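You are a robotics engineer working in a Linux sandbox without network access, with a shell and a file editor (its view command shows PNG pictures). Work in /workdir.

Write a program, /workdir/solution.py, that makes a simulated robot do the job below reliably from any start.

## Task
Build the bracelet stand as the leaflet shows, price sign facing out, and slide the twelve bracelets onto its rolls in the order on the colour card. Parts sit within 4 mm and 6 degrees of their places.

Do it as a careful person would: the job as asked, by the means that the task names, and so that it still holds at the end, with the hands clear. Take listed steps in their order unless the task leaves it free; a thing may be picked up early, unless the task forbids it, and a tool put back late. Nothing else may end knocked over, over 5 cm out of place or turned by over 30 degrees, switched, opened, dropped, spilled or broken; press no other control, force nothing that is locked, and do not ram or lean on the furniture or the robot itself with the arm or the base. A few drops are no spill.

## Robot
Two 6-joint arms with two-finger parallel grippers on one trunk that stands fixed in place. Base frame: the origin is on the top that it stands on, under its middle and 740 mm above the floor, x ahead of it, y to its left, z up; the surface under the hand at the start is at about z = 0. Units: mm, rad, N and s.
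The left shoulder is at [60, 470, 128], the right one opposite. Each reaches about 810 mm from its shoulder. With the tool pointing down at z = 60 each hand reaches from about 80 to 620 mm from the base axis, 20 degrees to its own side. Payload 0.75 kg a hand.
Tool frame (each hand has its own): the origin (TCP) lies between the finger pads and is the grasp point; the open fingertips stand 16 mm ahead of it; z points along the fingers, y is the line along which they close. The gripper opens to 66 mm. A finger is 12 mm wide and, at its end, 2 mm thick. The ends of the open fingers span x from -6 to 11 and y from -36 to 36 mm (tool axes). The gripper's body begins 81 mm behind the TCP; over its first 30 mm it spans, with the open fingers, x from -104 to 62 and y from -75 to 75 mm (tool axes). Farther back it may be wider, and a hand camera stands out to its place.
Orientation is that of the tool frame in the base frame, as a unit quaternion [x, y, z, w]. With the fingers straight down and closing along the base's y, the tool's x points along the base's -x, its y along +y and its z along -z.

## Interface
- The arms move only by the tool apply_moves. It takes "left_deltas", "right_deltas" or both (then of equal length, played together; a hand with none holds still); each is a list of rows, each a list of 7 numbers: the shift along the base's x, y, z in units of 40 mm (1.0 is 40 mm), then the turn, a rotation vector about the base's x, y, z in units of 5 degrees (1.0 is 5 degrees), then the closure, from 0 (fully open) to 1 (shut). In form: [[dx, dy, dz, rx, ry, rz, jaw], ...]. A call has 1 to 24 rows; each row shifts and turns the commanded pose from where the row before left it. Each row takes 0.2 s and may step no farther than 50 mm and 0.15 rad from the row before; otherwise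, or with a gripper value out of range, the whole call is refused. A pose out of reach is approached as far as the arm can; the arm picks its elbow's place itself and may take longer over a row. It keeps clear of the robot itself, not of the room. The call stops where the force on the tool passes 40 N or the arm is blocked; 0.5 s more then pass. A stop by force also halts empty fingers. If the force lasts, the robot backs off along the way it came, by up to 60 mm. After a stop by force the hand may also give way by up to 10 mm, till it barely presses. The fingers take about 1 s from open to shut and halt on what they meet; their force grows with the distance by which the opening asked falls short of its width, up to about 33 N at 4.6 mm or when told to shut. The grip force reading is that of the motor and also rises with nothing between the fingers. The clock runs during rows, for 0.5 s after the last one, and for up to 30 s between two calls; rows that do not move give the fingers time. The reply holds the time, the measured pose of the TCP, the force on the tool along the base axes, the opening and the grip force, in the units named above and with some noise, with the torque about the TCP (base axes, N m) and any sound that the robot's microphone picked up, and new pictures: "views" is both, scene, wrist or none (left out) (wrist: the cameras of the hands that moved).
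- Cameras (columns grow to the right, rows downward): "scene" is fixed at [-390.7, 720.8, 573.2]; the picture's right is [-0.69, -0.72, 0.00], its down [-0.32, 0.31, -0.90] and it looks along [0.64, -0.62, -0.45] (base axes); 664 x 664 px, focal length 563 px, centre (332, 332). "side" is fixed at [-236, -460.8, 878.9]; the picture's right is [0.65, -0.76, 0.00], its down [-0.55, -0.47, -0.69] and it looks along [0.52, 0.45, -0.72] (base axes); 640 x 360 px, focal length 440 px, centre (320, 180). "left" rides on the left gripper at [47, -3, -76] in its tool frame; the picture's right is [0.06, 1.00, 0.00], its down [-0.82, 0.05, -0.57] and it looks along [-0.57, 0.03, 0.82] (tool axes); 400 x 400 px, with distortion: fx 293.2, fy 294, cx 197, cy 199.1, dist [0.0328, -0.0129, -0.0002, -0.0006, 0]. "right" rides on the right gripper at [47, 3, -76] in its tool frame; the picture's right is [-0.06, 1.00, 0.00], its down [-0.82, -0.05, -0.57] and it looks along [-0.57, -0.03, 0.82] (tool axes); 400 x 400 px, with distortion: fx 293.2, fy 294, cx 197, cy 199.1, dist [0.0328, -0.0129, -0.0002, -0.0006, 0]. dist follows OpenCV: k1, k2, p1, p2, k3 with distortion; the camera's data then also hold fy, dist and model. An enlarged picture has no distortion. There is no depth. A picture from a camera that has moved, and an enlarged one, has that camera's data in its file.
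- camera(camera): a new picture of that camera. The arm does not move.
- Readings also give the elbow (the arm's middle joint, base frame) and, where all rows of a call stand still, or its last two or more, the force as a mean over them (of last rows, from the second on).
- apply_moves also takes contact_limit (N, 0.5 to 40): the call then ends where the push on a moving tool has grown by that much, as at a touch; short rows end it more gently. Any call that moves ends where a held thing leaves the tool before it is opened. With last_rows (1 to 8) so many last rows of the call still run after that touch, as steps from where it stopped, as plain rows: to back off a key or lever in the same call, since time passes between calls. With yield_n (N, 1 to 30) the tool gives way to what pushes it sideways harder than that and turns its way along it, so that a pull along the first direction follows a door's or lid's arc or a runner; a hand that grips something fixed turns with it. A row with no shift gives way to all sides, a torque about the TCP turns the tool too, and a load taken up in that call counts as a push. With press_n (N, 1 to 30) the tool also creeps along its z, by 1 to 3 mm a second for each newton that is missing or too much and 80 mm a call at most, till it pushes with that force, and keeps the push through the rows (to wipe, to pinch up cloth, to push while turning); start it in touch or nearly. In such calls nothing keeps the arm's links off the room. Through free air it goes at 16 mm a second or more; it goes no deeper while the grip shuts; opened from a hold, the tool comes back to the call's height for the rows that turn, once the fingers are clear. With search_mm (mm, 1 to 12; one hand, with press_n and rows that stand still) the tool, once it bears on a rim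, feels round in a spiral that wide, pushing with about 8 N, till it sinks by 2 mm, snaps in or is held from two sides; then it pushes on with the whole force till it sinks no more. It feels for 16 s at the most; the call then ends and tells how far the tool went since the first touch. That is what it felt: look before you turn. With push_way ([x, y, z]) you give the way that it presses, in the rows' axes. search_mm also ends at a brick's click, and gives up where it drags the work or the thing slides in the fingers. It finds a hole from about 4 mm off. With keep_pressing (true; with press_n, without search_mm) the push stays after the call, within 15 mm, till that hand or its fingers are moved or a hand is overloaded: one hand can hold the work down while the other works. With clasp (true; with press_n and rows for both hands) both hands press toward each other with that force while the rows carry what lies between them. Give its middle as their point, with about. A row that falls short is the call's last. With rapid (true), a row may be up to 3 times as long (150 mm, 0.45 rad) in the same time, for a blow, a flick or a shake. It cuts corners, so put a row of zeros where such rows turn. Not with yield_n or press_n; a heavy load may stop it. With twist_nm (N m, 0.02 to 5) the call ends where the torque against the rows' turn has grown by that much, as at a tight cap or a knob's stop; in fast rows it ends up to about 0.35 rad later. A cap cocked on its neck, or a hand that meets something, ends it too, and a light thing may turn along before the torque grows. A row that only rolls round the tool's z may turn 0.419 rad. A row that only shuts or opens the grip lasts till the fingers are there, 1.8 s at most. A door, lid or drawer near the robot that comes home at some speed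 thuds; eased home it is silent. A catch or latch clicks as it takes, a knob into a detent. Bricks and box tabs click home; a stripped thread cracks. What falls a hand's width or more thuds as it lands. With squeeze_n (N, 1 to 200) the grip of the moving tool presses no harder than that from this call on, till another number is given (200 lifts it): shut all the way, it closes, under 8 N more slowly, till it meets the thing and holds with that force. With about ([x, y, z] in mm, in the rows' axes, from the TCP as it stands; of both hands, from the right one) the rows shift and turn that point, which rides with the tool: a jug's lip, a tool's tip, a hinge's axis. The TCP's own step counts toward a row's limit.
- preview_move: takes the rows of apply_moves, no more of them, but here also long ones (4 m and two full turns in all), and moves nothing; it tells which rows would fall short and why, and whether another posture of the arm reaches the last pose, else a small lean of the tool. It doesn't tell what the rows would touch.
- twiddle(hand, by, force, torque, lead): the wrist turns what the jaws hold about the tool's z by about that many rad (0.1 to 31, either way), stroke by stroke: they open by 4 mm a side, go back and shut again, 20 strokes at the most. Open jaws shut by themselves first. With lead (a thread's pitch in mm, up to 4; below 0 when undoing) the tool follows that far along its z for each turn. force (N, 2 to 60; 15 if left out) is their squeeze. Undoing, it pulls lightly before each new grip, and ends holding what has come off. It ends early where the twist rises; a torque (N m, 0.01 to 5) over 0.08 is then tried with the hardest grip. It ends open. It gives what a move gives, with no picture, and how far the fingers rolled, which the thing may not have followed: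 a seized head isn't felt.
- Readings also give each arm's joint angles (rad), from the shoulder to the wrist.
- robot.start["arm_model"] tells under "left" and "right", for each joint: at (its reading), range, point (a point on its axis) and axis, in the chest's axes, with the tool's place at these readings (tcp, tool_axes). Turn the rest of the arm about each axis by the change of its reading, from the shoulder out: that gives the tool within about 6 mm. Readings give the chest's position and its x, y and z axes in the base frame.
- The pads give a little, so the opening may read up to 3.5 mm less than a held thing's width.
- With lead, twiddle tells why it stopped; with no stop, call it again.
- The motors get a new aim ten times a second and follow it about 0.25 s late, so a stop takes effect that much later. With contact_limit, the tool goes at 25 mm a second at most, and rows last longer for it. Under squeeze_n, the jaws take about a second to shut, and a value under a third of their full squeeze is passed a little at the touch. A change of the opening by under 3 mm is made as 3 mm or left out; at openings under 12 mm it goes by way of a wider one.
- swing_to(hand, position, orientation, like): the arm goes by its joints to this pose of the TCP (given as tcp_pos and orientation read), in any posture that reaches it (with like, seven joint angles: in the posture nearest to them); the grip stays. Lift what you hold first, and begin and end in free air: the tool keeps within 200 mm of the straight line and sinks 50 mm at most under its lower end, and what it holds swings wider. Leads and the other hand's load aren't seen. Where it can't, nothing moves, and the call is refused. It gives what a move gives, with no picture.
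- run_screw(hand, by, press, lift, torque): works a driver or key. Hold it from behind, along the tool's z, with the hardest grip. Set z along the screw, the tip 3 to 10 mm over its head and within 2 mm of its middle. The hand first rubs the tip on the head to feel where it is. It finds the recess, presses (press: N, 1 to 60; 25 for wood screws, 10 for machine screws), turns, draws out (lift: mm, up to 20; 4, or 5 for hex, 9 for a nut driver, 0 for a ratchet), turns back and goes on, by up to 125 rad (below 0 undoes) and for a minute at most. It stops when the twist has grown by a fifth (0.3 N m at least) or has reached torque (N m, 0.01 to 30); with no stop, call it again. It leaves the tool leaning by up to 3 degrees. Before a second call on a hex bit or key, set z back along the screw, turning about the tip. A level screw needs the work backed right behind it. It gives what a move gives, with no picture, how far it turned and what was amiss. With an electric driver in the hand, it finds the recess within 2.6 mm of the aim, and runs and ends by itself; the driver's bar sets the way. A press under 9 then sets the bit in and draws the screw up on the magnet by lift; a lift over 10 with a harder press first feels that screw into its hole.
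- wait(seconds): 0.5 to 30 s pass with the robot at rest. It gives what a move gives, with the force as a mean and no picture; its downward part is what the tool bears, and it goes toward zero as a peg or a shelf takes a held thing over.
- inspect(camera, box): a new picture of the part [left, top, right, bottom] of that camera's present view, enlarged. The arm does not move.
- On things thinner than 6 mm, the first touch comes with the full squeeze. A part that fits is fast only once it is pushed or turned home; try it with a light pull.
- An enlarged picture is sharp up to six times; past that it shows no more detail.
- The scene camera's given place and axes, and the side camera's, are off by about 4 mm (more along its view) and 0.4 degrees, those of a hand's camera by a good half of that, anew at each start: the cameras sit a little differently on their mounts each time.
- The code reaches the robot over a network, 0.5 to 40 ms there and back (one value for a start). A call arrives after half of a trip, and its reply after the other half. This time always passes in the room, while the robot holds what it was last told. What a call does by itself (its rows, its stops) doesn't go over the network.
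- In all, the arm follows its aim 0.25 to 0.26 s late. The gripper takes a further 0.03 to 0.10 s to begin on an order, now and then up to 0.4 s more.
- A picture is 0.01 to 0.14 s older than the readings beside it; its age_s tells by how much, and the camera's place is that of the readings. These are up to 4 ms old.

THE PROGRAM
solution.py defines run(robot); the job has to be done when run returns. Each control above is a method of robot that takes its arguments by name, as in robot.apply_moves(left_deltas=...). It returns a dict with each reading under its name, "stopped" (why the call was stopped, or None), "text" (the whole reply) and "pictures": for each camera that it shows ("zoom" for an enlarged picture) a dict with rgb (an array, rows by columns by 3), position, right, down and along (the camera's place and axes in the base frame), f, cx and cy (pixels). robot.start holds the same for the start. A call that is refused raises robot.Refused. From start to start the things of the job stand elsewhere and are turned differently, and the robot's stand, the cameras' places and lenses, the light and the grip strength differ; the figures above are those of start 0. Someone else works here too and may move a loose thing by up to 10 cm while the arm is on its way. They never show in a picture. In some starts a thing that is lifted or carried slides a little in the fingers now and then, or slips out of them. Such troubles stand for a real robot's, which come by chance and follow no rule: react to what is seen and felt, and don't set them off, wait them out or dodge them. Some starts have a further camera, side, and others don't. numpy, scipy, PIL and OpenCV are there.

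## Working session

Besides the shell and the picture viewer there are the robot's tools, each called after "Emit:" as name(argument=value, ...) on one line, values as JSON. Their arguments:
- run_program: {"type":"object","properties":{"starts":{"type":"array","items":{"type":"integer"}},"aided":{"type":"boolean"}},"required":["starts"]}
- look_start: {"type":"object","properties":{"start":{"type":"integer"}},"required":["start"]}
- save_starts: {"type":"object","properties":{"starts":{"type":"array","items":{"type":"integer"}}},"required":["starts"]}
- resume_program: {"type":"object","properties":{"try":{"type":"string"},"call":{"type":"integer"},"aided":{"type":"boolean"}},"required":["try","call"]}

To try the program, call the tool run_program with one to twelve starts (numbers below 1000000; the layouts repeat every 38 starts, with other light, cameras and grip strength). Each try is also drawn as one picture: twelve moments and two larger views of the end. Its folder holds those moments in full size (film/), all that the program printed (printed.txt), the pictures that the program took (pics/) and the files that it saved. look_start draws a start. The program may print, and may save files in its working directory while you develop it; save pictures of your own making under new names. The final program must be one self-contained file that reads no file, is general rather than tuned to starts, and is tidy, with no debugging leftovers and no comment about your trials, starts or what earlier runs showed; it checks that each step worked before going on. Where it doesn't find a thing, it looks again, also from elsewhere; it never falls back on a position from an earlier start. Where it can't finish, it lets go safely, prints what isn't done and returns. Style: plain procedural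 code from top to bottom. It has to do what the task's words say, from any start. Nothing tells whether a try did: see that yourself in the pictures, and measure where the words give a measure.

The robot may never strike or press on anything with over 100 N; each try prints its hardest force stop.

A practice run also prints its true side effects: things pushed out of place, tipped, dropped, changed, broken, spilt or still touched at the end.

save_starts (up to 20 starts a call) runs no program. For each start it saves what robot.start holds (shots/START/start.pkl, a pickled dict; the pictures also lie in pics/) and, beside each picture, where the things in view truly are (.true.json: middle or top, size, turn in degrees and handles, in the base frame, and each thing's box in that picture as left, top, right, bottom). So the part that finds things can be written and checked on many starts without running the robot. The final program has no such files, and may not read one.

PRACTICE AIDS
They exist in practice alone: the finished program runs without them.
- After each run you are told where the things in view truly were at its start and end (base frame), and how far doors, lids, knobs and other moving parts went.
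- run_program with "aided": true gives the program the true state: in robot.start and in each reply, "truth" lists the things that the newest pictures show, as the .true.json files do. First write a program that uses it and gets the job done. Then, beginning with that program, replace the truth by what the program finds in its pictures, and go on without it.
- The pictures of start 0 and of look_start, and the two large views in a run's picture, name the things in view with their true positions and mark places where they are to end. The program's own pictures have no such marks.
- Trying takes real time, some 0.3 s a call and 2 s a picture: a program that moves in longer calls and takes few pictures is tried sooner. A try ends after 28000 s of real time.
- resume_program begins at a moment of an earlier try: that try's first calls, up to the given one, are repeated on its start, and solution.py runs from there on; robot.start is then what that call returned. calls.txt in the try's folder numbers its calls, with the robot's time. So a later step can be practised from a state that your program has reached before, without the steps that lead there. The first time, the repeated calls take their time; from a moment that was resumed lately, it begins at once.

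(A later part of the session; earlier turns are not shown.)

```bash
cd /workdir; ls; ls src tmp runs; wc -l src/*
```

```text
pics
runs
shots
solution.py
src
start0
tmp
runs:
002_start0
003_start1
004_start1
004_start13
004_start14
005_start0
006_start0
006_start12
006_start13
006_start17
006_start2
006_start43
006_start49
006_start56
006_start9
007_start13
008_start0
008_start12
008_start17
008_start2
008_start43
008_start49
008_start56
008_start9
009_start13

src:
a_geometry.py
b_arms.py
c_pictures.py
d_find.py
e_calib.py
f_motion.py
g_survey.py
h_grasp.py

tmp:
a.png
b.png
build.py
cal3.pkl
calib.pkl
calib2.pkl
cols.pkl
dev.py
e1.py
explib.py
explib2.py
f1.py
h.py
hooks.py
kin.py
log.pkl
m1.py
m2.py
m3.py
m4.py
m5.py
m6.py
m7.py
m8.py
mock.py
out.txt
sheet.py
t1.py
t2.py
t3.py
t4.py
t5.py
t6.py
t7.py
t8.py
  200 src/a_geometry.py
   93 src/b_arms.py
  202 src/c_pictures.py
  115 src/d_find.py
   61 src/e_calib.py
  188 src/f_motion.py
   65 src/g_survey.py
   74 src/h_grasp.py
  998 total
```

```bash
cd /workdir; cat src/a_geometry.py src/b_arms.py
```

```text
"""Builds the bracelet stand and threads the twelve bracelets onto its rolls.

The hand cameras find every part by its colour and edges. Both arms are calibrated on the
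stand's base, each part is looked at again just before it is taken, and each placement is
measured before the next step begins. Lengths are in mm, poses are 4 x 4 matrices.
"""
import cv2
import numpy as np
from numpy.linalg import inv, norm
from scipy.ndimage import gaussian_filter1d
from scipy.optimize import least_squares
from scipy.spatial.distance import cdist
from scipy.spatial.transform import Rotation

DEG = np.pi / 180
X, Y, Z = np.eye(3)
HANDS = ('left', 'right')
RANDOM = np.random.default_rng(0)


class Setback(Exception):
    """A step did not work out and has to be tried afresh."""


# ---------------------------------------------------------------- poses

def frame(shift=(0, 0, 0), rotation=(0, 0, 0)):
    shift, rotation = np.broadcast_arrays(np.asarray(shift, float), np.asarray(rotation, float))
    pose = np.zeros(shift.shape[:-1] + (4, 4))
    pose[..., :3, :3] = Rotation.from_rotvec(rotation.reshape(-1, 3).copy()).as_matrix().reshape(shift.shape + (3,))
    pose[..., :3, 3] = shift
    pose[..., 3, 3] = 1
    return pose


def turn(axis, angle):
    return frame(rotation=np.multiply.outer(angle, axis))


def apply(pose, points):
    return np.asarray(points, float) @ np.swapaxes(pose[..., :3, :3], -1, -2) + pose[..., None, :3, 3]


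def difference(start, end):
    """Shift and rotation vector, in the room's axes, that lead from one pose to another."""
    rotation = end[..., :3, :3] @ np.swapaxes(start[..., :3, :3], -1, -2)
    shift = end[..., :3, 3] - start[..., :3, 3]
    return np.concatenate([shift, Rotation.from_matrix(rotation).as_rotvec()], -1)


def motion_about(centre, step):
    return frame(centre + step[..., :3], step[..., 3:]) @ frame(-centre)


def unit(vectors):
    return vectors / (norm(vectors, axis=-1, keepdims=True) + 1e-12)


# ---------------------------------------------------------------- the things

COLOURS = ('red', 'orange', 'yellow', 'green', 'teal', 'purple')
BORE = 24.5
ROUNDING = 5
CARD_BARS = [(x, 0, z) for z in (-49, 12.5) for x in (-74.5, -52, -29, 29, 52, 74.5)]

# Each part: form, centre, half sizes, paint. Round parts lie along x.
PARTS = {
    'base': [('box', (0, 0, 0), (70, 105, 15), 'walnut')],
    'short post': [('box', (0, 0, -8.5), (11, 11, 42.5), 'oak'), ('box', (0, 0, 41.5), (7, 7, 7.5), 'oak')],
    'tall post': [('box', (0, 0, -8.5), (11, 11, 80), 'oak'), ('box', (0, 0, 79), (7, 7, 7.5), 'oak')],
    'roll': [('box', (0, 0, 0), (16, 21, 21), 'oak'), ('rod', (0, 0, 0), (92, 18, 18), 'velvet')],
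    'bracelet': [('ring', (0, 0, 0), (10, 27.5, 27.5), None)],
    'sign': [('box', (0, 0, 0), (30, 8, 22.5), 'walnut')],
    'holder': [('box', (0, 0, 0), (60, 25, 12), 'oak')],
    'rack': [('box', (0, 0, 0), (95, 30, 7), 'pale')],
    'card': [('box', (0, 0, 0), (100, 1, 75), 'pale')] + [('box', bar, (9, 1, 18), 'coloured') for bar in CARD_BARS],
    'leaflet': [('box', (0, 0, 0), (210, 1, 148.5), 'pale')],
    'foot': [('rod', (0, 0, 0), (10, 112, 112), 'velvet')],
    'trunk': [('rod', (0, 0, 0), (400, 55, 55), 'velvet')],
}
IN_HOLDER = {'holder': (0, 0, 0), 'short post': (32, 0, 45), 'tall post': (-32, 0, 82.5)}
PARTS['full holder'] = [(form, np.add(centre, place), half, name)
                        for kind, place in IN_HOLDER.items() for form, centre, half, name in PARTS[kind]]
# The ways in which a thing can rest on the table.
LYING, LEANING = turn(Y, 90 * DEG), turn(X, -30 * DEG)
RESTS = {
    'base': [frame(15 * Z)],
    'full holder': [frame(12 * Z)],
    'short post': [frame(11 * Z) @ LYING, frame(57 * Z)],
    'tall post': [frame(11 * Z) @ LYING, frame(94.5 * Z)],
    'roll': [frame(21 * Z)],
    'bracelet': [frame(10 * Z) @ LYING, frame(29 * Z)],
    'sign': [frame(22.5 * Z), frame(8 * Z) @ turn(X, 90 * DEG), frame(30 * Z) @ LYING],
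    'rack': [frame(7 * Z)],
    'card': [frame(65 * Z) @ LEANING],
    'leaflet': [frame(128.6 * Z) @ LEANING],
}
# Openings in the top or the underside: centre and half sizes.
POCKETS = {
    'base': [((0, -35, 15), (11.8, 11.8, 0)), ((0, 65, 15), (11.8, 11.8, 0)), ((0, -85, 15), (30.8, 8.8, 0))],
    'holder': [((x, 0, 12), (12.7, 12.7, 0)) for x in (-32, 32)],
    'rack': [((x, 0, 7), (11, 23.5, 0)) for x in range(-75, 76, 30)],
    'roll': [((0, 0, -21), (7.8, 7.8, 0))],
}
THINGS = []


def add_thing(kind, pose, colour=None):
    THINGS.append({'kind': kind, 'pose': pose, 'colour': colour, 'hand': None, 'fitted': False})
    return THINGS[-1]


def all_but(*left_out):
    return [thing for thing in THINGS if not any(thing is other for other in left_out)]


def radius_of(kind):
    return max(norm(np.abs(centre) + half) for _, centre, half, _ in PARTS[kind])


def corners_of(form, centre, half):
    angles = np.arange(12) * np.pi / 6
    section = np.c_[np.cos(angles), np.sin(angles)] if form != 'box' else np.array([(1, 1), (1, -1), (-1, 1), (-1, -1)])
    return centre + np.array([(x, y, z) for x in (-1, 0, 1) for y, z in section]) * half


def distance_to(thing, points):
    """Signed distance from points to a thing's surface."""
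    local = apply(inv(thing['pose']), points)
    nearest = np.inf
    for form, centre, half, _ in PARTS[thing['kind']]:
        beyond = np.abs(local - centre) - half
        if form != 'box':
            radial = np.hypot(local[..., 1], local[..., 2])
            outward = radial - half[1] if form == 'rod' else np.maximum(radial - half[1], BORE - radial)
            beyond = np.stack([beyond[..., 0], outward], -1)
        nearest = np.minimum(nearest, norm(np.maximum(beyond, 0), axis=-1) + np.minimum(beyond.max(-1), 0))
    return nearest


def in_the_way(thing, eye, points, skin=0.25):
    """Whether a thing cuts the lines of sight from the eye to the points."""
    to_local = inv(thing['pose'])
    start = apply(to_local, [eye])[0]
    rays = apply(to_local, points) - start + 1e-9
    cut = np.zeros(len(rays), bool)
    for form, centre, half, _ in PARTS[thing['kind']]:
        origin, half = start - centre, np.array(half) - skin
        low, high = (-half - origin) / rays, (half - origin) / rays
        enter = np.maximum(np.minimum(low, high).max(1), 0)
        leave = np.minimum(np.maximum(low, high).min(1), 1)
        if form != 'box':
            square = (rays[:, 1:] ** 2).sum(1)
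            middle = -(rays[:, 1:] @ origin[1:]) / square
            chord = np.sqrt(np.maximum(middle ** 2 - (origin[1:] @ origin[1:] - half[1] ** 2) / square, 0))
            enter, leave = np.maximum(enter, middle - chord), np.minimum(leave, middle + chord)
        solid = enter < leave
        if form == 'ring':
            solid &= np.maximum(*[norm(origin[1:] + t[:, None] * rays[:, 1:], axis=1) for t in (enter, leave)]) > BORE + skin
        cut |= solid
    return cut


def edge_points(thing, eye, spacing):
    """Points along a thing's edges and outlines, with the edges' directions."""
    eye = apply(inv(thing['pose']), [eye])[0]
    points, ways = [], []

    def line(centre, axis, half):
        reach = half - min(spacing / 2, half / 2)
        steps = np.linspace(-reach, reach, int(2 * reach / spacing) + 2)
        points.append(centre + np.outer(steps, axis))
        ways.append(np.tile(axis, (len(steps), 1)))

    def circle(x, radius):
        angles = np.linspace(0, 2 * np.pi, int(2 * np.pi * radius / spacing) + 8, endpoint=False)
        points.append(np.c_[angles * 0 + x, radius * np.cos(angles), radius * np.sin(angles)])
        ways.append(np.c_[angles * 0, -np.sin(angles), np.cos(angles)])

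    openings = [('box', centre, half, None) for centre, half in POCKETS.get(thing['kind'], [])]
    for form, centre, half, _ in PARTS[thing['kind']] + openings:
        if form == 'box':
            for a, b, c in ((0, 1, 2), (1, 2, 0), (2, 0, 1)):
                for corner in {(s * half[b], t * half[c]) for s in (-1, 1) for t in (-1, 1)} if half[a] > 1 else ():
                    line(centre + corner @ np.eye(3)[[b, c]], np.eye(3)[a], half[a])
            continue
        rounding = ROUNDING if form == 'rod' else 0
        spread = np.arccos(min(1, half[1] / (norm(eye[1:]) + 1e-9)))
        for side in (-1, 1):
            angle = np.arctan2(eye[2], eye[1]) + side * spread
            line(half[1] * np.array([0, np.cos(angle), np.sin(angle)]), X, half[0] - rounding)
            circle(side * (half[0] - rounding), half[1] - rounding)
            if form == 'ring':
                circle(side * half[0], BORE)
            else:
                outward = unit(np.cross(points[-1] - eye, ways[-1]))
                points[-1] += rounding * outward * np.sign(outward[:, :1] * side)
                on_rim = (outward * np.sign(outward[:, :1] * side) * np.cross(ways[-1], X)).sum(1) > 0
                points[-1], ways[-1] = points[-1][on_rim], ways[-1][on_rim]
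    return apply(thing['pose'], np.vstack(points)), np.vstack(ways) @ thing['pose'][:3, :3].T


# ---------------------------------------------------------------- the arms

SHOULDER = {'left': np.array([60, 470, 128.]), 'right': np.array([60, -470, 128.])}
JOINT_SIGNS = {'left': np.array([-1, 1, 1, -1, 1, -1]), 'right': np.ones(6)}
JOINT_LOW = np.array([-2.6, -1.7, 0.15, -2.85, 0.22, -2.8])
JOINT_HIGH = np.array([2.6, 1.1, 2.95, 2.85, 2.08, 2.8])
FLANGE = turn(Y, 90 * DEG) @ frame((0, 0, 199.7))
# The edges of a finger as the hand's camera sees them; y counts from the pad.
FINGER_OUTLINE = np.array([(18.9, 22.8, -35), (8.23, 0.29, 17.26), (-1.85, 0.02, 16.59), (-25.7, 6.53, -50)])

READINGS = {}
JAW = {hand: 0.0 for hand in HANDS}
JOINT_ERROR = {hand: np.zeros(6) for hand in HANDS}
CAMERA_MOUNT = {'left': frame((47.1, -3.0, -75.1), (-0.48991, -0.46186, 1.45909)),
                'right': frame((46.8, 3.2, -75.5), (-0.46855, -0.49781, 1.57433))}


def links(hand, q):
    """Poses of the forearm and the tool."""
    upper = frame(SHOULDER[hand]) @ turn(Z, q[..., 0]) @ turn(Y, q[..., 1])
    fore = upper @ frame((60, 0, 300)) @ turn(Y, q[..., 2] - np.pi / 2)
    tool = fore @ frame((300, 0, 0)) @ turn(X, q[..., 3]) @ turn(Y, q[..., 4]) @ turn(X, q[..., 5]) @ FLANGE
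    return fore, tool


def forward(hand, q):
    return links(hand, q)[1]


def inverse(hand, tool):
    """Joint angles for tool poses; poses beyond reach give a straight elbow, which is out of range."""
    wrist = tool @ inv(FLANGE)
    x, y, z = np.moveaxis(wrist[..., :3, 3] - SHOULDER[hand], -1, 0)
    out, upper = np.hypot(x, y), np.hypot(60, 300)
    span = np.hypot(out, z)
    rise = np.arctan2(z, out) + np.arccos(np.clip((span ** 2 + 60 ** 2) / (2 * upper * span), -1, 1))
    heading, shoulder = np.arctan2(y, x), np.arctan2(300, 60) - rise
    pitch = -np.arctan2(z - upper * np.sin(rise), out - upper * np.cos(rise))
    rest = turn(Y, -pitch) @ turn(Z, -heading) @ wrist
    return np.stack([heading, shoulder, pitch + np.pi / 2 - shoulder, np.arctan2(rest[..., 1, 0], -rest[..., 2, 0]),
                     np.arccos(np.clip(rest[..., 0, 0], -1, 1)), np.arctan2(rest[..., 0, 1], rest[..., 0, 2])], -1)


def joint_room(q):
    """How far, in rad, the joint nearest to the end of its range is from it."""
    return np.minimum(q - JOINT_LOW, JOINT_HIGH - q).min(-1)


def read_joints(hand):
    return np.array(READINGS[hand + '_joint angles'])[[0, 1, 3, 4, 5, 6]] * JOINT_SIGNS[hand]


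def joints(hand):
    return read_joints(hand) + JOINT_ERROR[hand]


def tool_pose(hand):
    fine = READINGS[hand + '_tcp_pos'] - forward(hand, read_joints(hand))[:3, 3]
    return frame(fine) @ forward(hand, joints(hand))


def gap(hand):
    return READINGS[hand + '_finger_gap']


def hand_balls(opening):
    """Balls (x, y, z, radius) that fill the gripper, in the tool's frame."""
    balls = [(x, y, -98, 19) for x in (-12, 12) for y in range(-58, 59, 29)]
    balls += [(52, 0, -84, 13), (-80, 0, -127, 28), (-48, 0, -115, 22), (0, 0, -135, 34), (0, 0, -170, 36), (0, 0, -205, 38)]
    for side in (-1, 1):
        balls.append((16, side * (opening / 2 + 20), -65, 18))
        for z in (15, 11, 5, -2, -11, -22, -36, -52, -68):
            radius = min(12.5, 1.2 + 0.21 * (17 - z))
            for x in np.linspace(radius - 2.5 - 0.35 * (17 - z), 8.5 + 0.2 * (17 - z) - radius, 3):
                balls.append((x, side * (opening / 2 + radius), z, radius))
    return np.array(balls, float)


def arm_balls(hand, q, in_hand):
    """Centres and radii of the balls that fill an arm and those given in its tool's frame."""
    forearm, tool = links(hand, q)
    centres = [apply(tool, in_hand[:, :3]), apply(forearm, np.outer(np.arange(0, 260, 50), X))]
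    return np.concatenate(centres, -2), np.r_[in_hand[:, 3], 50, [38] * 5]


def present_balls(hand):
    return arm_balls(hand, joints(hand), hand_balls(gap(hand)))


def other(hand):
    return HANDS[hand == 'left']
```

```bash
cd /workdir; cat src/c_pictures.py src/d_find.py src/e_calib.py
```

```text
# ---------------------------------------------------------------- pictures

def project(picture, points):
    """Pixel places and depths of points in the room."""
    local = (points - picture['pose'][:3, 3]) @ picture['pose'][:3, :3]
    depth = np.maximum(local[..., 2], 1e-3)
    return local[..., :2] / depth[..., None] * picture['f'] + picture['centre'], depth


def pixel_values(layer, pixels):
    """Values of a picture layer at the nearest pixels; the layers are blank along their border."""
    columns = np.clip(pixels[..., 0] + 0.5, 0, layer.shape[1] - 1).astype(int)
    rows = np.clip(pixels[..., 1] + 0.5, 0, layer.shape[0] - 1).astype(int)
    return layer[rows, columns]


def finger_points(opening, side, points=FINGER_OUTLINE):
    return (points + Y * opening / 2) * (1, side, 1)


def develop(hand, raw):
    """A hand camera's picture without distortion, with its pose and the pixels that no finger hides."""
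    lens = np.array([[raw['f'], 0, raw['cx']], [0, raw.get('fy', raw['f']), raw['cy']], [0, 0, 1]])
    plain = np.array([[raw['f'], 0, raw['cx']], [0, raw['f'], raw['cy']], [0, 0, 1]])
    maps = cv2.initUndistortRectifyMap(lens, np.array(raw.get('dist', np.zeros(5)), float), None, plain,
                                       raw['rgb'].shape[1::-1], cv2.CV_32FC1)
    picture = {'rgb': cv2.remap(raw['rgb'].astype(np.float32), *maps, cv2.INTER_CUBIC, borderMode=cv2.BORDER_REPLICATE),
               'f': raw['f'], 'centre': plain[:2, 2], 'hand': hand, 'joints': read_joints(hand), 'gap': gap(hand),
               'pose': tool_pose(hand) @ CAMERA_MOUNT[hand], 'balls': present_balls(other(hand)), 'paints': {}}
    return dict(picture, free=free_pixels(picture))


def free_pixels(picture):
    free = np.zeros(picture['rgb'].shape[:2], np.uint8)
    free[3:-3, 3:-3] = 1
    carriage = np.array([(-25.7, 300, -50), (30, 300, -50), (30, 30, -50)])
    for side in (-1, 1):
        outline = finger_points(picture['gap'], side, np.vstack([carriage, FINGER_OUTLINE]))
        corners = project(dict(picture, pose=CAMERA_MOUNT[picture['hand']]), outline)[0].round().astype(np.int32)
        cv2.fillPoly(free, [corners], 0)
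        cv2.polylines(free, [corners], True, 0, int(picture['f'] / 35))
    return free > 0


TABLE_TINT = {}
HUES = {'red': (0, 19, 0.5), 'orange': (-37, 17, 0.6), 'yellow': (-84, 20, 0.55),
        'green': (-135, 32, 0.33), 'teal': (168, 26, 0.33), 'purple': (66, 30, 0.45)}


def tints(rgb):
    """Redness, blueness and brightness on a log scale."""
    red, green, blue = np.moveaxis(np.log(rgb.clip(0) + 6), -1, 0)
    return np.stack([red - green, blue - green, green])


def measure_table_tint(hand, pictures):
    rgb = np.vstack([picture['rgb'][picture['free']][::5] for picture in pictures])
    wood = (rgb.max(1) < 248) & (rgb.min(1) > 40) & (rgb[:, 0] > 1.25 * rgb[:, 2]) & (rgb[:, 1] > 0.7 * rgb[:, 0])
    TABLE_TINT[hand] = np.r_[np.median(tints(rgb[wood]), 1)[:2], np.median(tints(rgb)[2])]


def paint(picture, name):
    """How much, from 0 to 1, each pixel looks like a paint. Colours are judged against the table's."""
    def above(value, level, softness):
        return np.clip(0.5 + (value - level) / softness, 0, 1)

    layers = picture['paints']
    if not layers:
        red, blue, light = tints(cv2.GaussianBlur(picture['rgb'], (0, 0), 0.7)) - np.float32(TABLE_TINT[picture['hand']])[:, None, None]
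        hue, vivid, warm, ruddy = np.arctan2(blue, red) / DEG, np.hypot(red, blue), red - blue, 2 * red + blue
        for colour, (middle, width, least) in HUES.items():
            layers[colour] = above(width, np.abs((hue - middle + 180) % 360 - 180), 8) * above(vivid, least, 0.2)
        layers['coloured'] = np.max(list(layers.values()), 0)
        plain = 1 - layers['coloured']
        layers['walnut'] = plain * above(ruddy, 0.24 + 0.15 * warm.clip(0), 0.1) * above(-0.1, light, 0.2)
        layers['oak'] = (plain - layers['walnut']) * above(warm, np.clip(0.15 - 0.35 * light, 0.08, 0.3), 0.15)
        neutral = plain * above(-0.13, warm, 0.1) * above(0.2, ruddy, 0.1)
        layers['velvet'] = neutral * above(-0.5, light, 0.25)
        layers['pale'] = neutral * above(light, -0.95, 0.3) * np.where(picture['rgb'][..., 1] > 250, 0.5, 1).astype(np.float32)
        layers['bare'] = 1 - layers['pale']
    return layers[name]


def paints_of(thing):
    return [name or thing['colour'] for _, _, _, name in PARTS[thing['kind']]]


def in_sight(picture, points, things):
    """Whether points show in a picture, or are hidden by fingers, the other arm or things."""
    eye = picture['pose'][:3, 3]
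    pixels, depth = project(picture, points)
    seen = (depth > 30) & pixel_values(picture['free'], pixels)
    centres, radii = picture['balls']
    rays = points - eye
    along = np.clip((centres - eye) @ rays.T / (rays ** 2).sum(1), 0, 1)
    miss = ((centres - eye) ** 2).sum(1)[:, None] + (along ** 2) * (rays ** 2).sum(1) - 2 * along * ((centres - eye) @ rays.T)
    seen &= (miss > (radii[:, None] + 2) ** 2).all(0)
    for thing in things:
        to_thing = thing['pose'][:3, 3] - eye
        near = seen & (norm(np.cross(unit(rays), to_thing), axis=1) < radius_of(thing['kind']))
        if near.any():
            seen[near] = ~in_the_way(thing, eye, points[near])
    return seen


BINS = np.arange(-40, 41)


def edge_profiles(picture, points, ways, centre, spread):
    """Edge strength across predicted edges, and how a small motion about centre shifts them (in bins)."""
    pixels, depth = project(picture, points)
    along = unit(project(picture, points + 0.1 * ways)[0] - pixels)
    across = along[:, ::-1] * (-1, 1)
    slope = np.c_[across, -(across * (pixels - picture['centre'])).sum(1) / picture['f']]
    slope = slope * (picture['f'] / depth)[:, None] @ picture['pose'][:3, :3].T
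    jacobian = np.c_[slope, np.cross(points - centre, slope)]
    pitch = max(0.4, np.percentile(norm(jacobian * spread, axis=1), 80) / 14)
    grid = (pixels[:, None] + pitch * BINS[:, None] * across[:, None]).astype(np.float32)
    strip = sum(cv2.remap(picture['rgb'], grid + np.float32(k * along[:, None]), None, cv2.INTER_LINEAR,
                          borderMode=cv2.BORDER_REPLICATE) for k in (-1.5, 0, 1.5)) / 3
    contrast = norm(gaussian_filter1d(strip, max(0.7, 0.8 / pitch), axis=1, order=1), axis=2) / min(pitch, 1)
    contrast /= np.sqrt(strip.mean(2).clip(20) / 128)
    return contrast * pixel_values(picture['free'], grid), jacobian / pitch, pitch, grid, across


def best_step(strength, jacobian, spread, taken):
    """The small motion that lays most edge points on strong edges, by a narrowing random search."""
    rows = np.arange(len(strength))
    mean, cover = np.zeros(6), np.diag(spread ** 2)
    for _ in range(6):
        blur = np.sqrt(np.median(((jacobian @ cover) * jacobian).sum(1))) / 4
        smooth = gaussian_filter1d(strength, max(blur, 0.7), axis=1)
        smooth[:, [0, -1]] = smooth.mean()
        steps = np.vstack([mean, mean + RANDOM.normal(size=(900, 6)) @ np.linalg.cholesky(cover).T])
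        bins = np.clip(steps @ jacobian.T + 40.5, 0, 80).astype(int)
        score = smooth[rows, bins].mean(1) - 0.001 * (((steps + taken[0]) / taken[1]) ** 2).sum(1)
        best = steps[np.argsort(-score)[:20]]
        mean, cover = best[:4].mean(0), np.cov(best.T) + 0.05 * cover
    return mean


def polish(contrast, jacobian, pitch, step, taken):
    """Refines a motion by least squares on the nearest edges; also gives the share of points on an edge."""
    rows = np.arange(len(contrast))
    peaks = contrast * (contrast >= np.roll(contrast, 1, 1)) * (contrast > np.roll(contrast, -1, 1))
    peaks[:, [0, -1]] = 0
    for reach in (2.5, 1.5, 1.0, 1.0):
        expected = jacobian @ step
        pull = peaks / (peaks + 10) * np.exp(-0.5 * ((BINS - expected[:, None]) / np.maximum(reach / pitch, 1.5)[:, None]) ** 2)
        index = pull.argmax(1).clip(1, 79)
        before, at, after = (contrast[rows, index + k] for k in (-1, 0, 1))
        miss = BINS[index] + np.clip(0.5 * (before - after) / (before - 2 * at + after - 1e-6), -0.5, 0.5) - expected
        weight = pull[rows, index] * np.minimum(pitch, 1) ** 2 / (1 + (miss * np.minimum(pitch, 1) / 0.7) ** 2)
        firmness = jacobian.T * weight @ jacobian + np.diag(taken[1] ** -2.)
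        step = step + np.linalg.solve(firmness, jacobian.T @ (weight * miss) - (step + taken[0]) / taken[1] ** 2)
    return step, np.mean((np.abs(miss * pitch) < 1.2) & (at > 3)), firmness


def align(things, pictures, spread, others=None):
    """The motion that lays the things' edges, as one body, on those in the pictures.

    spread: how far off they may be, as mm along and degrees about x, y and z.
    Gives the motion, the share of edge points that it explains and its doubt in mm.
    """
    spread = np.array(spread, float) * [1, 1, 1, DEG, DEG, DEG]
    centre, total, share, doubt = things[0]['pose'][:3, 3], np.zeros(6), 0, np.inf
    others = all_but(*things) if others is None else others
    for narrowing in (1, 0.3, 0.05):
        moved = [dict(thing, pose=motion_about(centre, total) @ thing['pose']) for thing in things]
        found = []
        for picture in pictures:
            eye = picture['pose'][:3, 3]
            for thing in moved:
                spacing = max(4 * norm(thing['pose'][:3, 3] - eye) / picture['f'], radius_of(thing['kind']) / 40)
                points, ways = edge_points(thing, eye, spacing)
                seen = in_sight(picture, points, moved + others) & (np.abs((unit(points - eye) * ways).sum(1)) < 0.97)
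                if seen.sum() > 4:
                    contrast, jacobian, pitch, grid, across = edge_profiles(
                        picture, points[seen], ways[seen], centre + total[:3], spread * narrowing)
                    strength = contrast / (contrast + 10) + paint_steps(picture, thing, points[seen], grid, across, pitch)
                    found.append((contrast, strength, jacobian, np.full(seen.sum(), pitch)))
        if sum(len(entry[0]) for entry in found) < 20:
            return np.eye(4), 0, np.inf
        contrast, strength, jacobian, pitch = (np.concatenate(column) for column in zip(*found))
        step = best_step(strength, jacobian, spread * narrowing, (total, spread)) if narrowing > 0.1 else np.zeros(6)
        step, share, firmness = polish(contrast, jacobian, pitch, step, (total, spread))
        total = np.r_[total[:3] + step[:3], difference(np.eye(4), frame(rotation=step[3:]) @ frame(rotation=total[3:]))[3:]]
        doubt = np.sqrt(np.trace(inv(firmness)[:3, :3]))
    return motion_about(centre, total), share, doubt


def paint_steps(picture, thing, points, grid, across, pitch):
    """Along a thing's outline: how sharply its own paint gives way to another."""
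    eye = picture['pose'][:3, 3]
    aside = np.c_[across, np.zeros(len(across))] @ picture['pose'][:3, :3].T
    before, after = (in_the_way(thing, eye, eye + 3 * (points + side * aside - eye), 0) for side in (-1, 1))
    own = pixel_values(np.max([paint(picture, name) for name in paints_of(thing)], 0), grid)
    width = max(0.7, 1.5 / pitch)
    rise = gaussian_filter1d(own, width, axis=1, order=1) * width * 2.5
    return rise * (after * 1.0 - before)[:, None] * pixel_values(picture['free'], grid)


# ---------------------------------------------------------------- finding things

TABLE_LOW, TABLE_HIGH = np.array([-30, -640]), np.array([720, 640])
PRINTS = ('card', 'leaflet')
# Places on the table, seen from a pale thing's middle, that must not be pale.
BARE_AROUND = {'rack': [(x, y) for x in range(-90, 91, 20) for y in (-50, 50)],
               'leaflet': [(x, -90) for x in range(-200, 201, 10)] + [(x, y) for x in (-235, 235) for y in range(-90, -29, 15)]}


def paint_spots(kind, colour):
    """Points scattered through a thing, by the paint that shows there."""
    sizes = np.array([np.dot(half, np.roll(half, 1)) for _, _, half, _ in PARTS[kind]]) ** 0.5
    spots = {}
    for (_, centre, half, name), count in zip(PARTS[kind], 70 * sizes / sizes.sum()):
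        cloud = centre + RANDOM.uniform(-1, 1, (900, 3)) * (np.array(half) - 0.8)
        cloud = cloud[distance_to({'kind': kind, 'pose': np.eye(4)}, cloud) < -0.7][:int(count) + 1]
        spots[name or colour] = np.vstack([spots.get(name or colour, np.zeros((0, 3))), cloud])
    if kind in BARE_AROUND:
        spots['bare'] = apply(inv(RESTS[kind][0]), [(x, y, 0) for x, y in BARE_AROUND[kind]])
    return spots


def evidence(picture, name, known, slack=5):
    """For each pixel: 1 if it shows a paint that no known thing accounts for, -1 if another, 0 if unsure."""
    layer = cv2.blur(2 * cv2.dilate(paint(picture, name), np.ones((slack, slack), np.uint8)) - 1, (slack, slack))
    covered, owned = np.zeros((2,) + layer.shape, np.uint8)
    for thing in known:
        for form, centre, half, _ in PARTS[thing['kind']]:
            pixels, depth = project(picture, apply(thing['pose'], corners_of(form, centre, half)))
            if (depth > 40).sum() > 3:
                hull = cv2.convexHull(pixels[depth > 40].astype(np.int32))
                mask = covered if name in COLOURS and name != thing['colour'] and thing['kind'] not in PRINTS else owned
                cv2.fillConvexPoly(mask, hull, 1)
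                cv2.polylines(mask, [hull], True, 1, 2 * slack if mask is owned else 1)
    for pixel, depth, radius in zip(*project(picture, picture['balls'][0]), picture['balls'][1]):
        if depth > 40:
            cv2.circle(owned, tuple(int(v) for v in pixel), int((radius + 5) * picture['f'] / depth), 1, -1)
    return np.where(covered, layer.clip(0), layer) * (picture['free'] & (owned == 0))


def paint_scores(poses, spots, pictures, layers):
    """For each picture and pose, from -1 to 1, how well the spots fall on their paints."""
    points = {name: apply(poses, cloud).astype(np.float32) for name, cloud in spots.items()}
    return np.array([sum(pixel_values(layer[name], project(picture, points[name])[0]).sum(-1) for name in spots)
                     for picture, layer in zip(pictures, layers)]) / sum(map(len, spots.values()))


def on_table(places, rest):
    """Poses from rows of x, y and heading."""
    return frame(places * (1, 1, 0), places * (0, 0, 1)) @ rest


def place_of(pose, rest=np.eye(4)):
    """x, y and heading of a pose that rests on the table."""
    flat = pose[:3, :3] @ rest[:3, :3].T
    return np.r_[pose[:2, 3], np.arctan2(flat[1, 0] - flat[0, 1], flat[0, 0] + flat[1, 1])]


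def likely_places(kind, rest, spots, pictures, layers):
    """A few distinct places where a resting thing would cover its paints best."""
    size, main = radius_of(kind), max(spots, key=lambda name: len(spots[name]))
    seeds = [np.zeros((0, 2))]
    for picture, layer in zip(pictures, layers):
        pixels, eye = np.argwhere(layer[main] > 0.6)[:, ::-1], picture['pose'][:3, 3]
        rays = np.c_[(pixels - picture['centre']) / picture['f'], np.ones(len(pixels))] @ picture['pose'][:3, :3].T
        seeds.append((eye + rays * (rest[2, 3] - eye[2]) / np.minimum(rays[:, 2:], -0.01))[:, :2])
    seeds = np.vstack(seeds)
    seeds = np.unique((seeds[((seeds > TABLE_LOW) & (seeds < TABLE_HIGH)).all(1)] / 5).round(), axis=0) * 5
    if len(seeds) < 5:
        return []

    def score(places):
        facing = np.where(np.sin(places[..., 2]) < -0.6, 0, 9) if kind in PRINTS else 0
        return paint_scores(on_table(places, rest), spots, pictures, layers).sum(0) - facing

    count = int(np.clip(12 * len(seeds), 1000, 5000))
    places = np.c_[RANDOM.choice(seeds, count) + RANDOM.normal(0, size / 2.5, (count, 2)), RANDOM.uniform(-np.pi, np.pi, count)]
    scores = score(places)
    for keep, scatter in ((24, 0.2), (16, 0.12), (8, 0.08), (5, 0.05), (4, 0.03), (3, 0.015)):
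        places = distinct(places[np.argsort(-scores)], size, keep)
        tries = places + RANDOM.normal(0, scatter, (36, len(places), 3)) * (size, size, 1.5)
        tries[0], tries[1] = places, places + (0, 0, np.pi)
        scores = score(tries)
        places, scores = tries[scores.argmax(0), np.arange(len(places))], scores.max(0)
    return [on_table(place, rest) for place, value in zip(places, scores) if value > max(0.3, 0.7 * scores.max())]


def distinct(places, size, count):
    kept = []
    while len(places) and len(kept) < count:
        kept.append(places[0])
        places = places[(norm(places[:, :2] - places[0, :2], axis=1) > size / 3) | (np.cos(places[:, 2] - places[0, 2]) < 0.85)]
    return np.array(kept)


def find(kind, pictures, colour=None, known=None, spread=(4, 4, 3, 1, 1, 5), level=True):
    """The pose of a thing on the table that is not among the known ones, or None."""
    spots, known = paint_spots(kind, colour), THINGS if known is None else known
    layers = [{name: evidence(picture, name, known) for name in spots} for picture in pictures]
    best, best_score = None, 0
    for rest in RESTS[kind]:
        for pose in likely_places(kind, rest, spots, pictures, layers):
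            scores = paint_scores(pose, spots, pictures, layers)
            clearest = np.argmax(scores / np.sqrt([norm(picture['pose'][:3, 3] - pose[:3, 3]) for picture in pictures]))
            motion, share, _ = align([{'kind': kind, 'colour': colour, 'pose': pose}], [pictures[clearest]], spread, known)
            LOG('  find', kind, colour, pose[:3, 3].round(), round(place_of(pose, rest)[2] / DEG), 'sum %.2f max %.2f share %.2f' % (scores.sum(), scores.max(), share))
            if share > 0.55 and scores[clearest] > 0.3 and scores.sum() * share ** 2 > best_score:
                best, best_score = motion @ pose, scores.sum() * share ** 2
                if level:
                    eye = pictures[clearest]['pose'][:3, 3]
                    best[:3, 3] += (best[:3, 3] - eye) * (rest[2, 3] - best[2, 3]) / (best[2, 3] - eye[2])
                    best = on_table(place_of(best, rest), rest)
    return best


# ---------------------------------------------------------------- calibration

def calibrate_mount(hand, pictures):
    """Finds where the camera sits on the hand from where the open fingers show."""
    spread = np.array([3, 2, 3.5, 1e-4, 1e-4, 1e-4])
    for narrowing in (1, 0.2):
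        found = []
        for picture in pictures:
            view = dict(picture, pose=CAMERA_MOUNT[hand], free=np.pad(np.ones_like(picture['free'])[4:-4, 4:-4], 4))
            for side in (-1, 1):
                corners = finger_points(picture['gap'], side)
                points = np.linspace(corners[:-1], corners[1:], 22)[1:-1].reshape(-1, 3)
                ways = np.tile(unit(np.diff(corners, axis=0)), (20, 1))
                inside = pixel_values(view['free'], project(view, points)[0])
                contrast, jacobian, pitch, _, _ = edge_profiles(view, points[inside], ways[inside], np.zeros(3), spread * narrowing)
                found.append((contrast, jacobian, np.full(inside.sum(), pitch)))
        contrast, jacobian, pitch = (np.concatenate(column) for column in zip(*found))
        step = best_step(contrast / (contrast + 60), jacobian, spread * narrowing, (0, spread))
        step = polish(contrast, jacobian, pitch, step, (0, spread))[0]
        CAMERA_MOUNT[hand] = frame(-step[:3]) @ CAMERA_MOUNT[hand]


def sight_base(picture):
    """The base's pose as one picture has it, and by how much its openings favour it over the half-turned one."""
    if 'base' not in picture:
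        picture['base'] = None, 0
        enough = (paint(picture, 'walnut') * picture['free']).sum() > 5000
        pose = find('base', [picture], known=[], spread=(8, 8, 15, 3, 3, 5), level=False) if enough else None
        if pose is not None and in_sight(picture, apply(pose, corners_of(*PARTS['base'][0][:3])), []).mean() > 0.6:
            ways = [{'kind': 'base', 'colour': None, 'pose': pose @ turn(Z, angle)} for angle in (0, np.pi)]
            fits = [align([way], [picture], (3, 3, 5, 1.5, 1.5, 1.5), []) for way in ways]
            k = int(fits[1][1] > fits[0][1])
            if fits[k][1] > 0.7:
                picture['base'] = inv(picture['pose']) @ fits[k][0] @ ways[k]['pose'], fits[k][1] - fits[1 - k][1]
    return picture['base']


def calibrate_joints(pictures):
    """Finds the errors of the joint readings that make all views of the base agree. Gives the base's pose."""
    sightings = [picture for picture in pictures if sight_base(picture)[1] > 0.05]
    if not sightings:
        return None
    start = np.array([place_of(picture['pose'] @ picture['base'][0]) for picture in sightings])
    start = start[np.argmax(np.cos(start[:, 2] - start[:, 2:]) @ [picture['base'][1] for picture in sightings])]
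    sightings = [picture for picture in sightings if np.cos(place_of(picture['pose'] @ picture['base'][0])[2] - start[2]) > 0.8]

    def misfit(values):
        pose = on_table(start + values[:3] * (1, 1, DEG), RESTS['base'][0])
        errors = dict(zip(HANDS, values[3:].reshape(2, 6) * DEG))
        seen = np.array([forward(picture['hand'], picture['joints'] + errors[picture['hand']])
                         @ CAMERA_MOUNT[picture['hand']] @ picture['base'][0] for picture in sightings])
        return np.r_[(difference(pose, seen) / np.repeat([1.5, 0.45 * DEG], 3)).ravel(), values[3:] / np.tile(np.repeat([1, 3], 3), 2)]

    values = least_squares(misfit, np.zeros(15), loss='soft_l1', max_nfev=25, ftol=1e-4).x
    JOINT_ERROR.update(zip(HANDS, values[3:].reshape(2, 6) * DEG))
    for picture in pictures:
        picture['pose'] = forward(picture['hand'], picture['joints'] + JOINT_ERROR[picture['hand']]) @ CAMERA_MOUNT[picture['hand']]
    LOG('calibrated', [sum(p['hand'] == h for p in sightings) for h in HANDS], values.round(1), np.median(abs(misfit(values))).round(2))
    return on_table(start + values[:3] * (1, 1, DEG), RESTS['base'][0])
```

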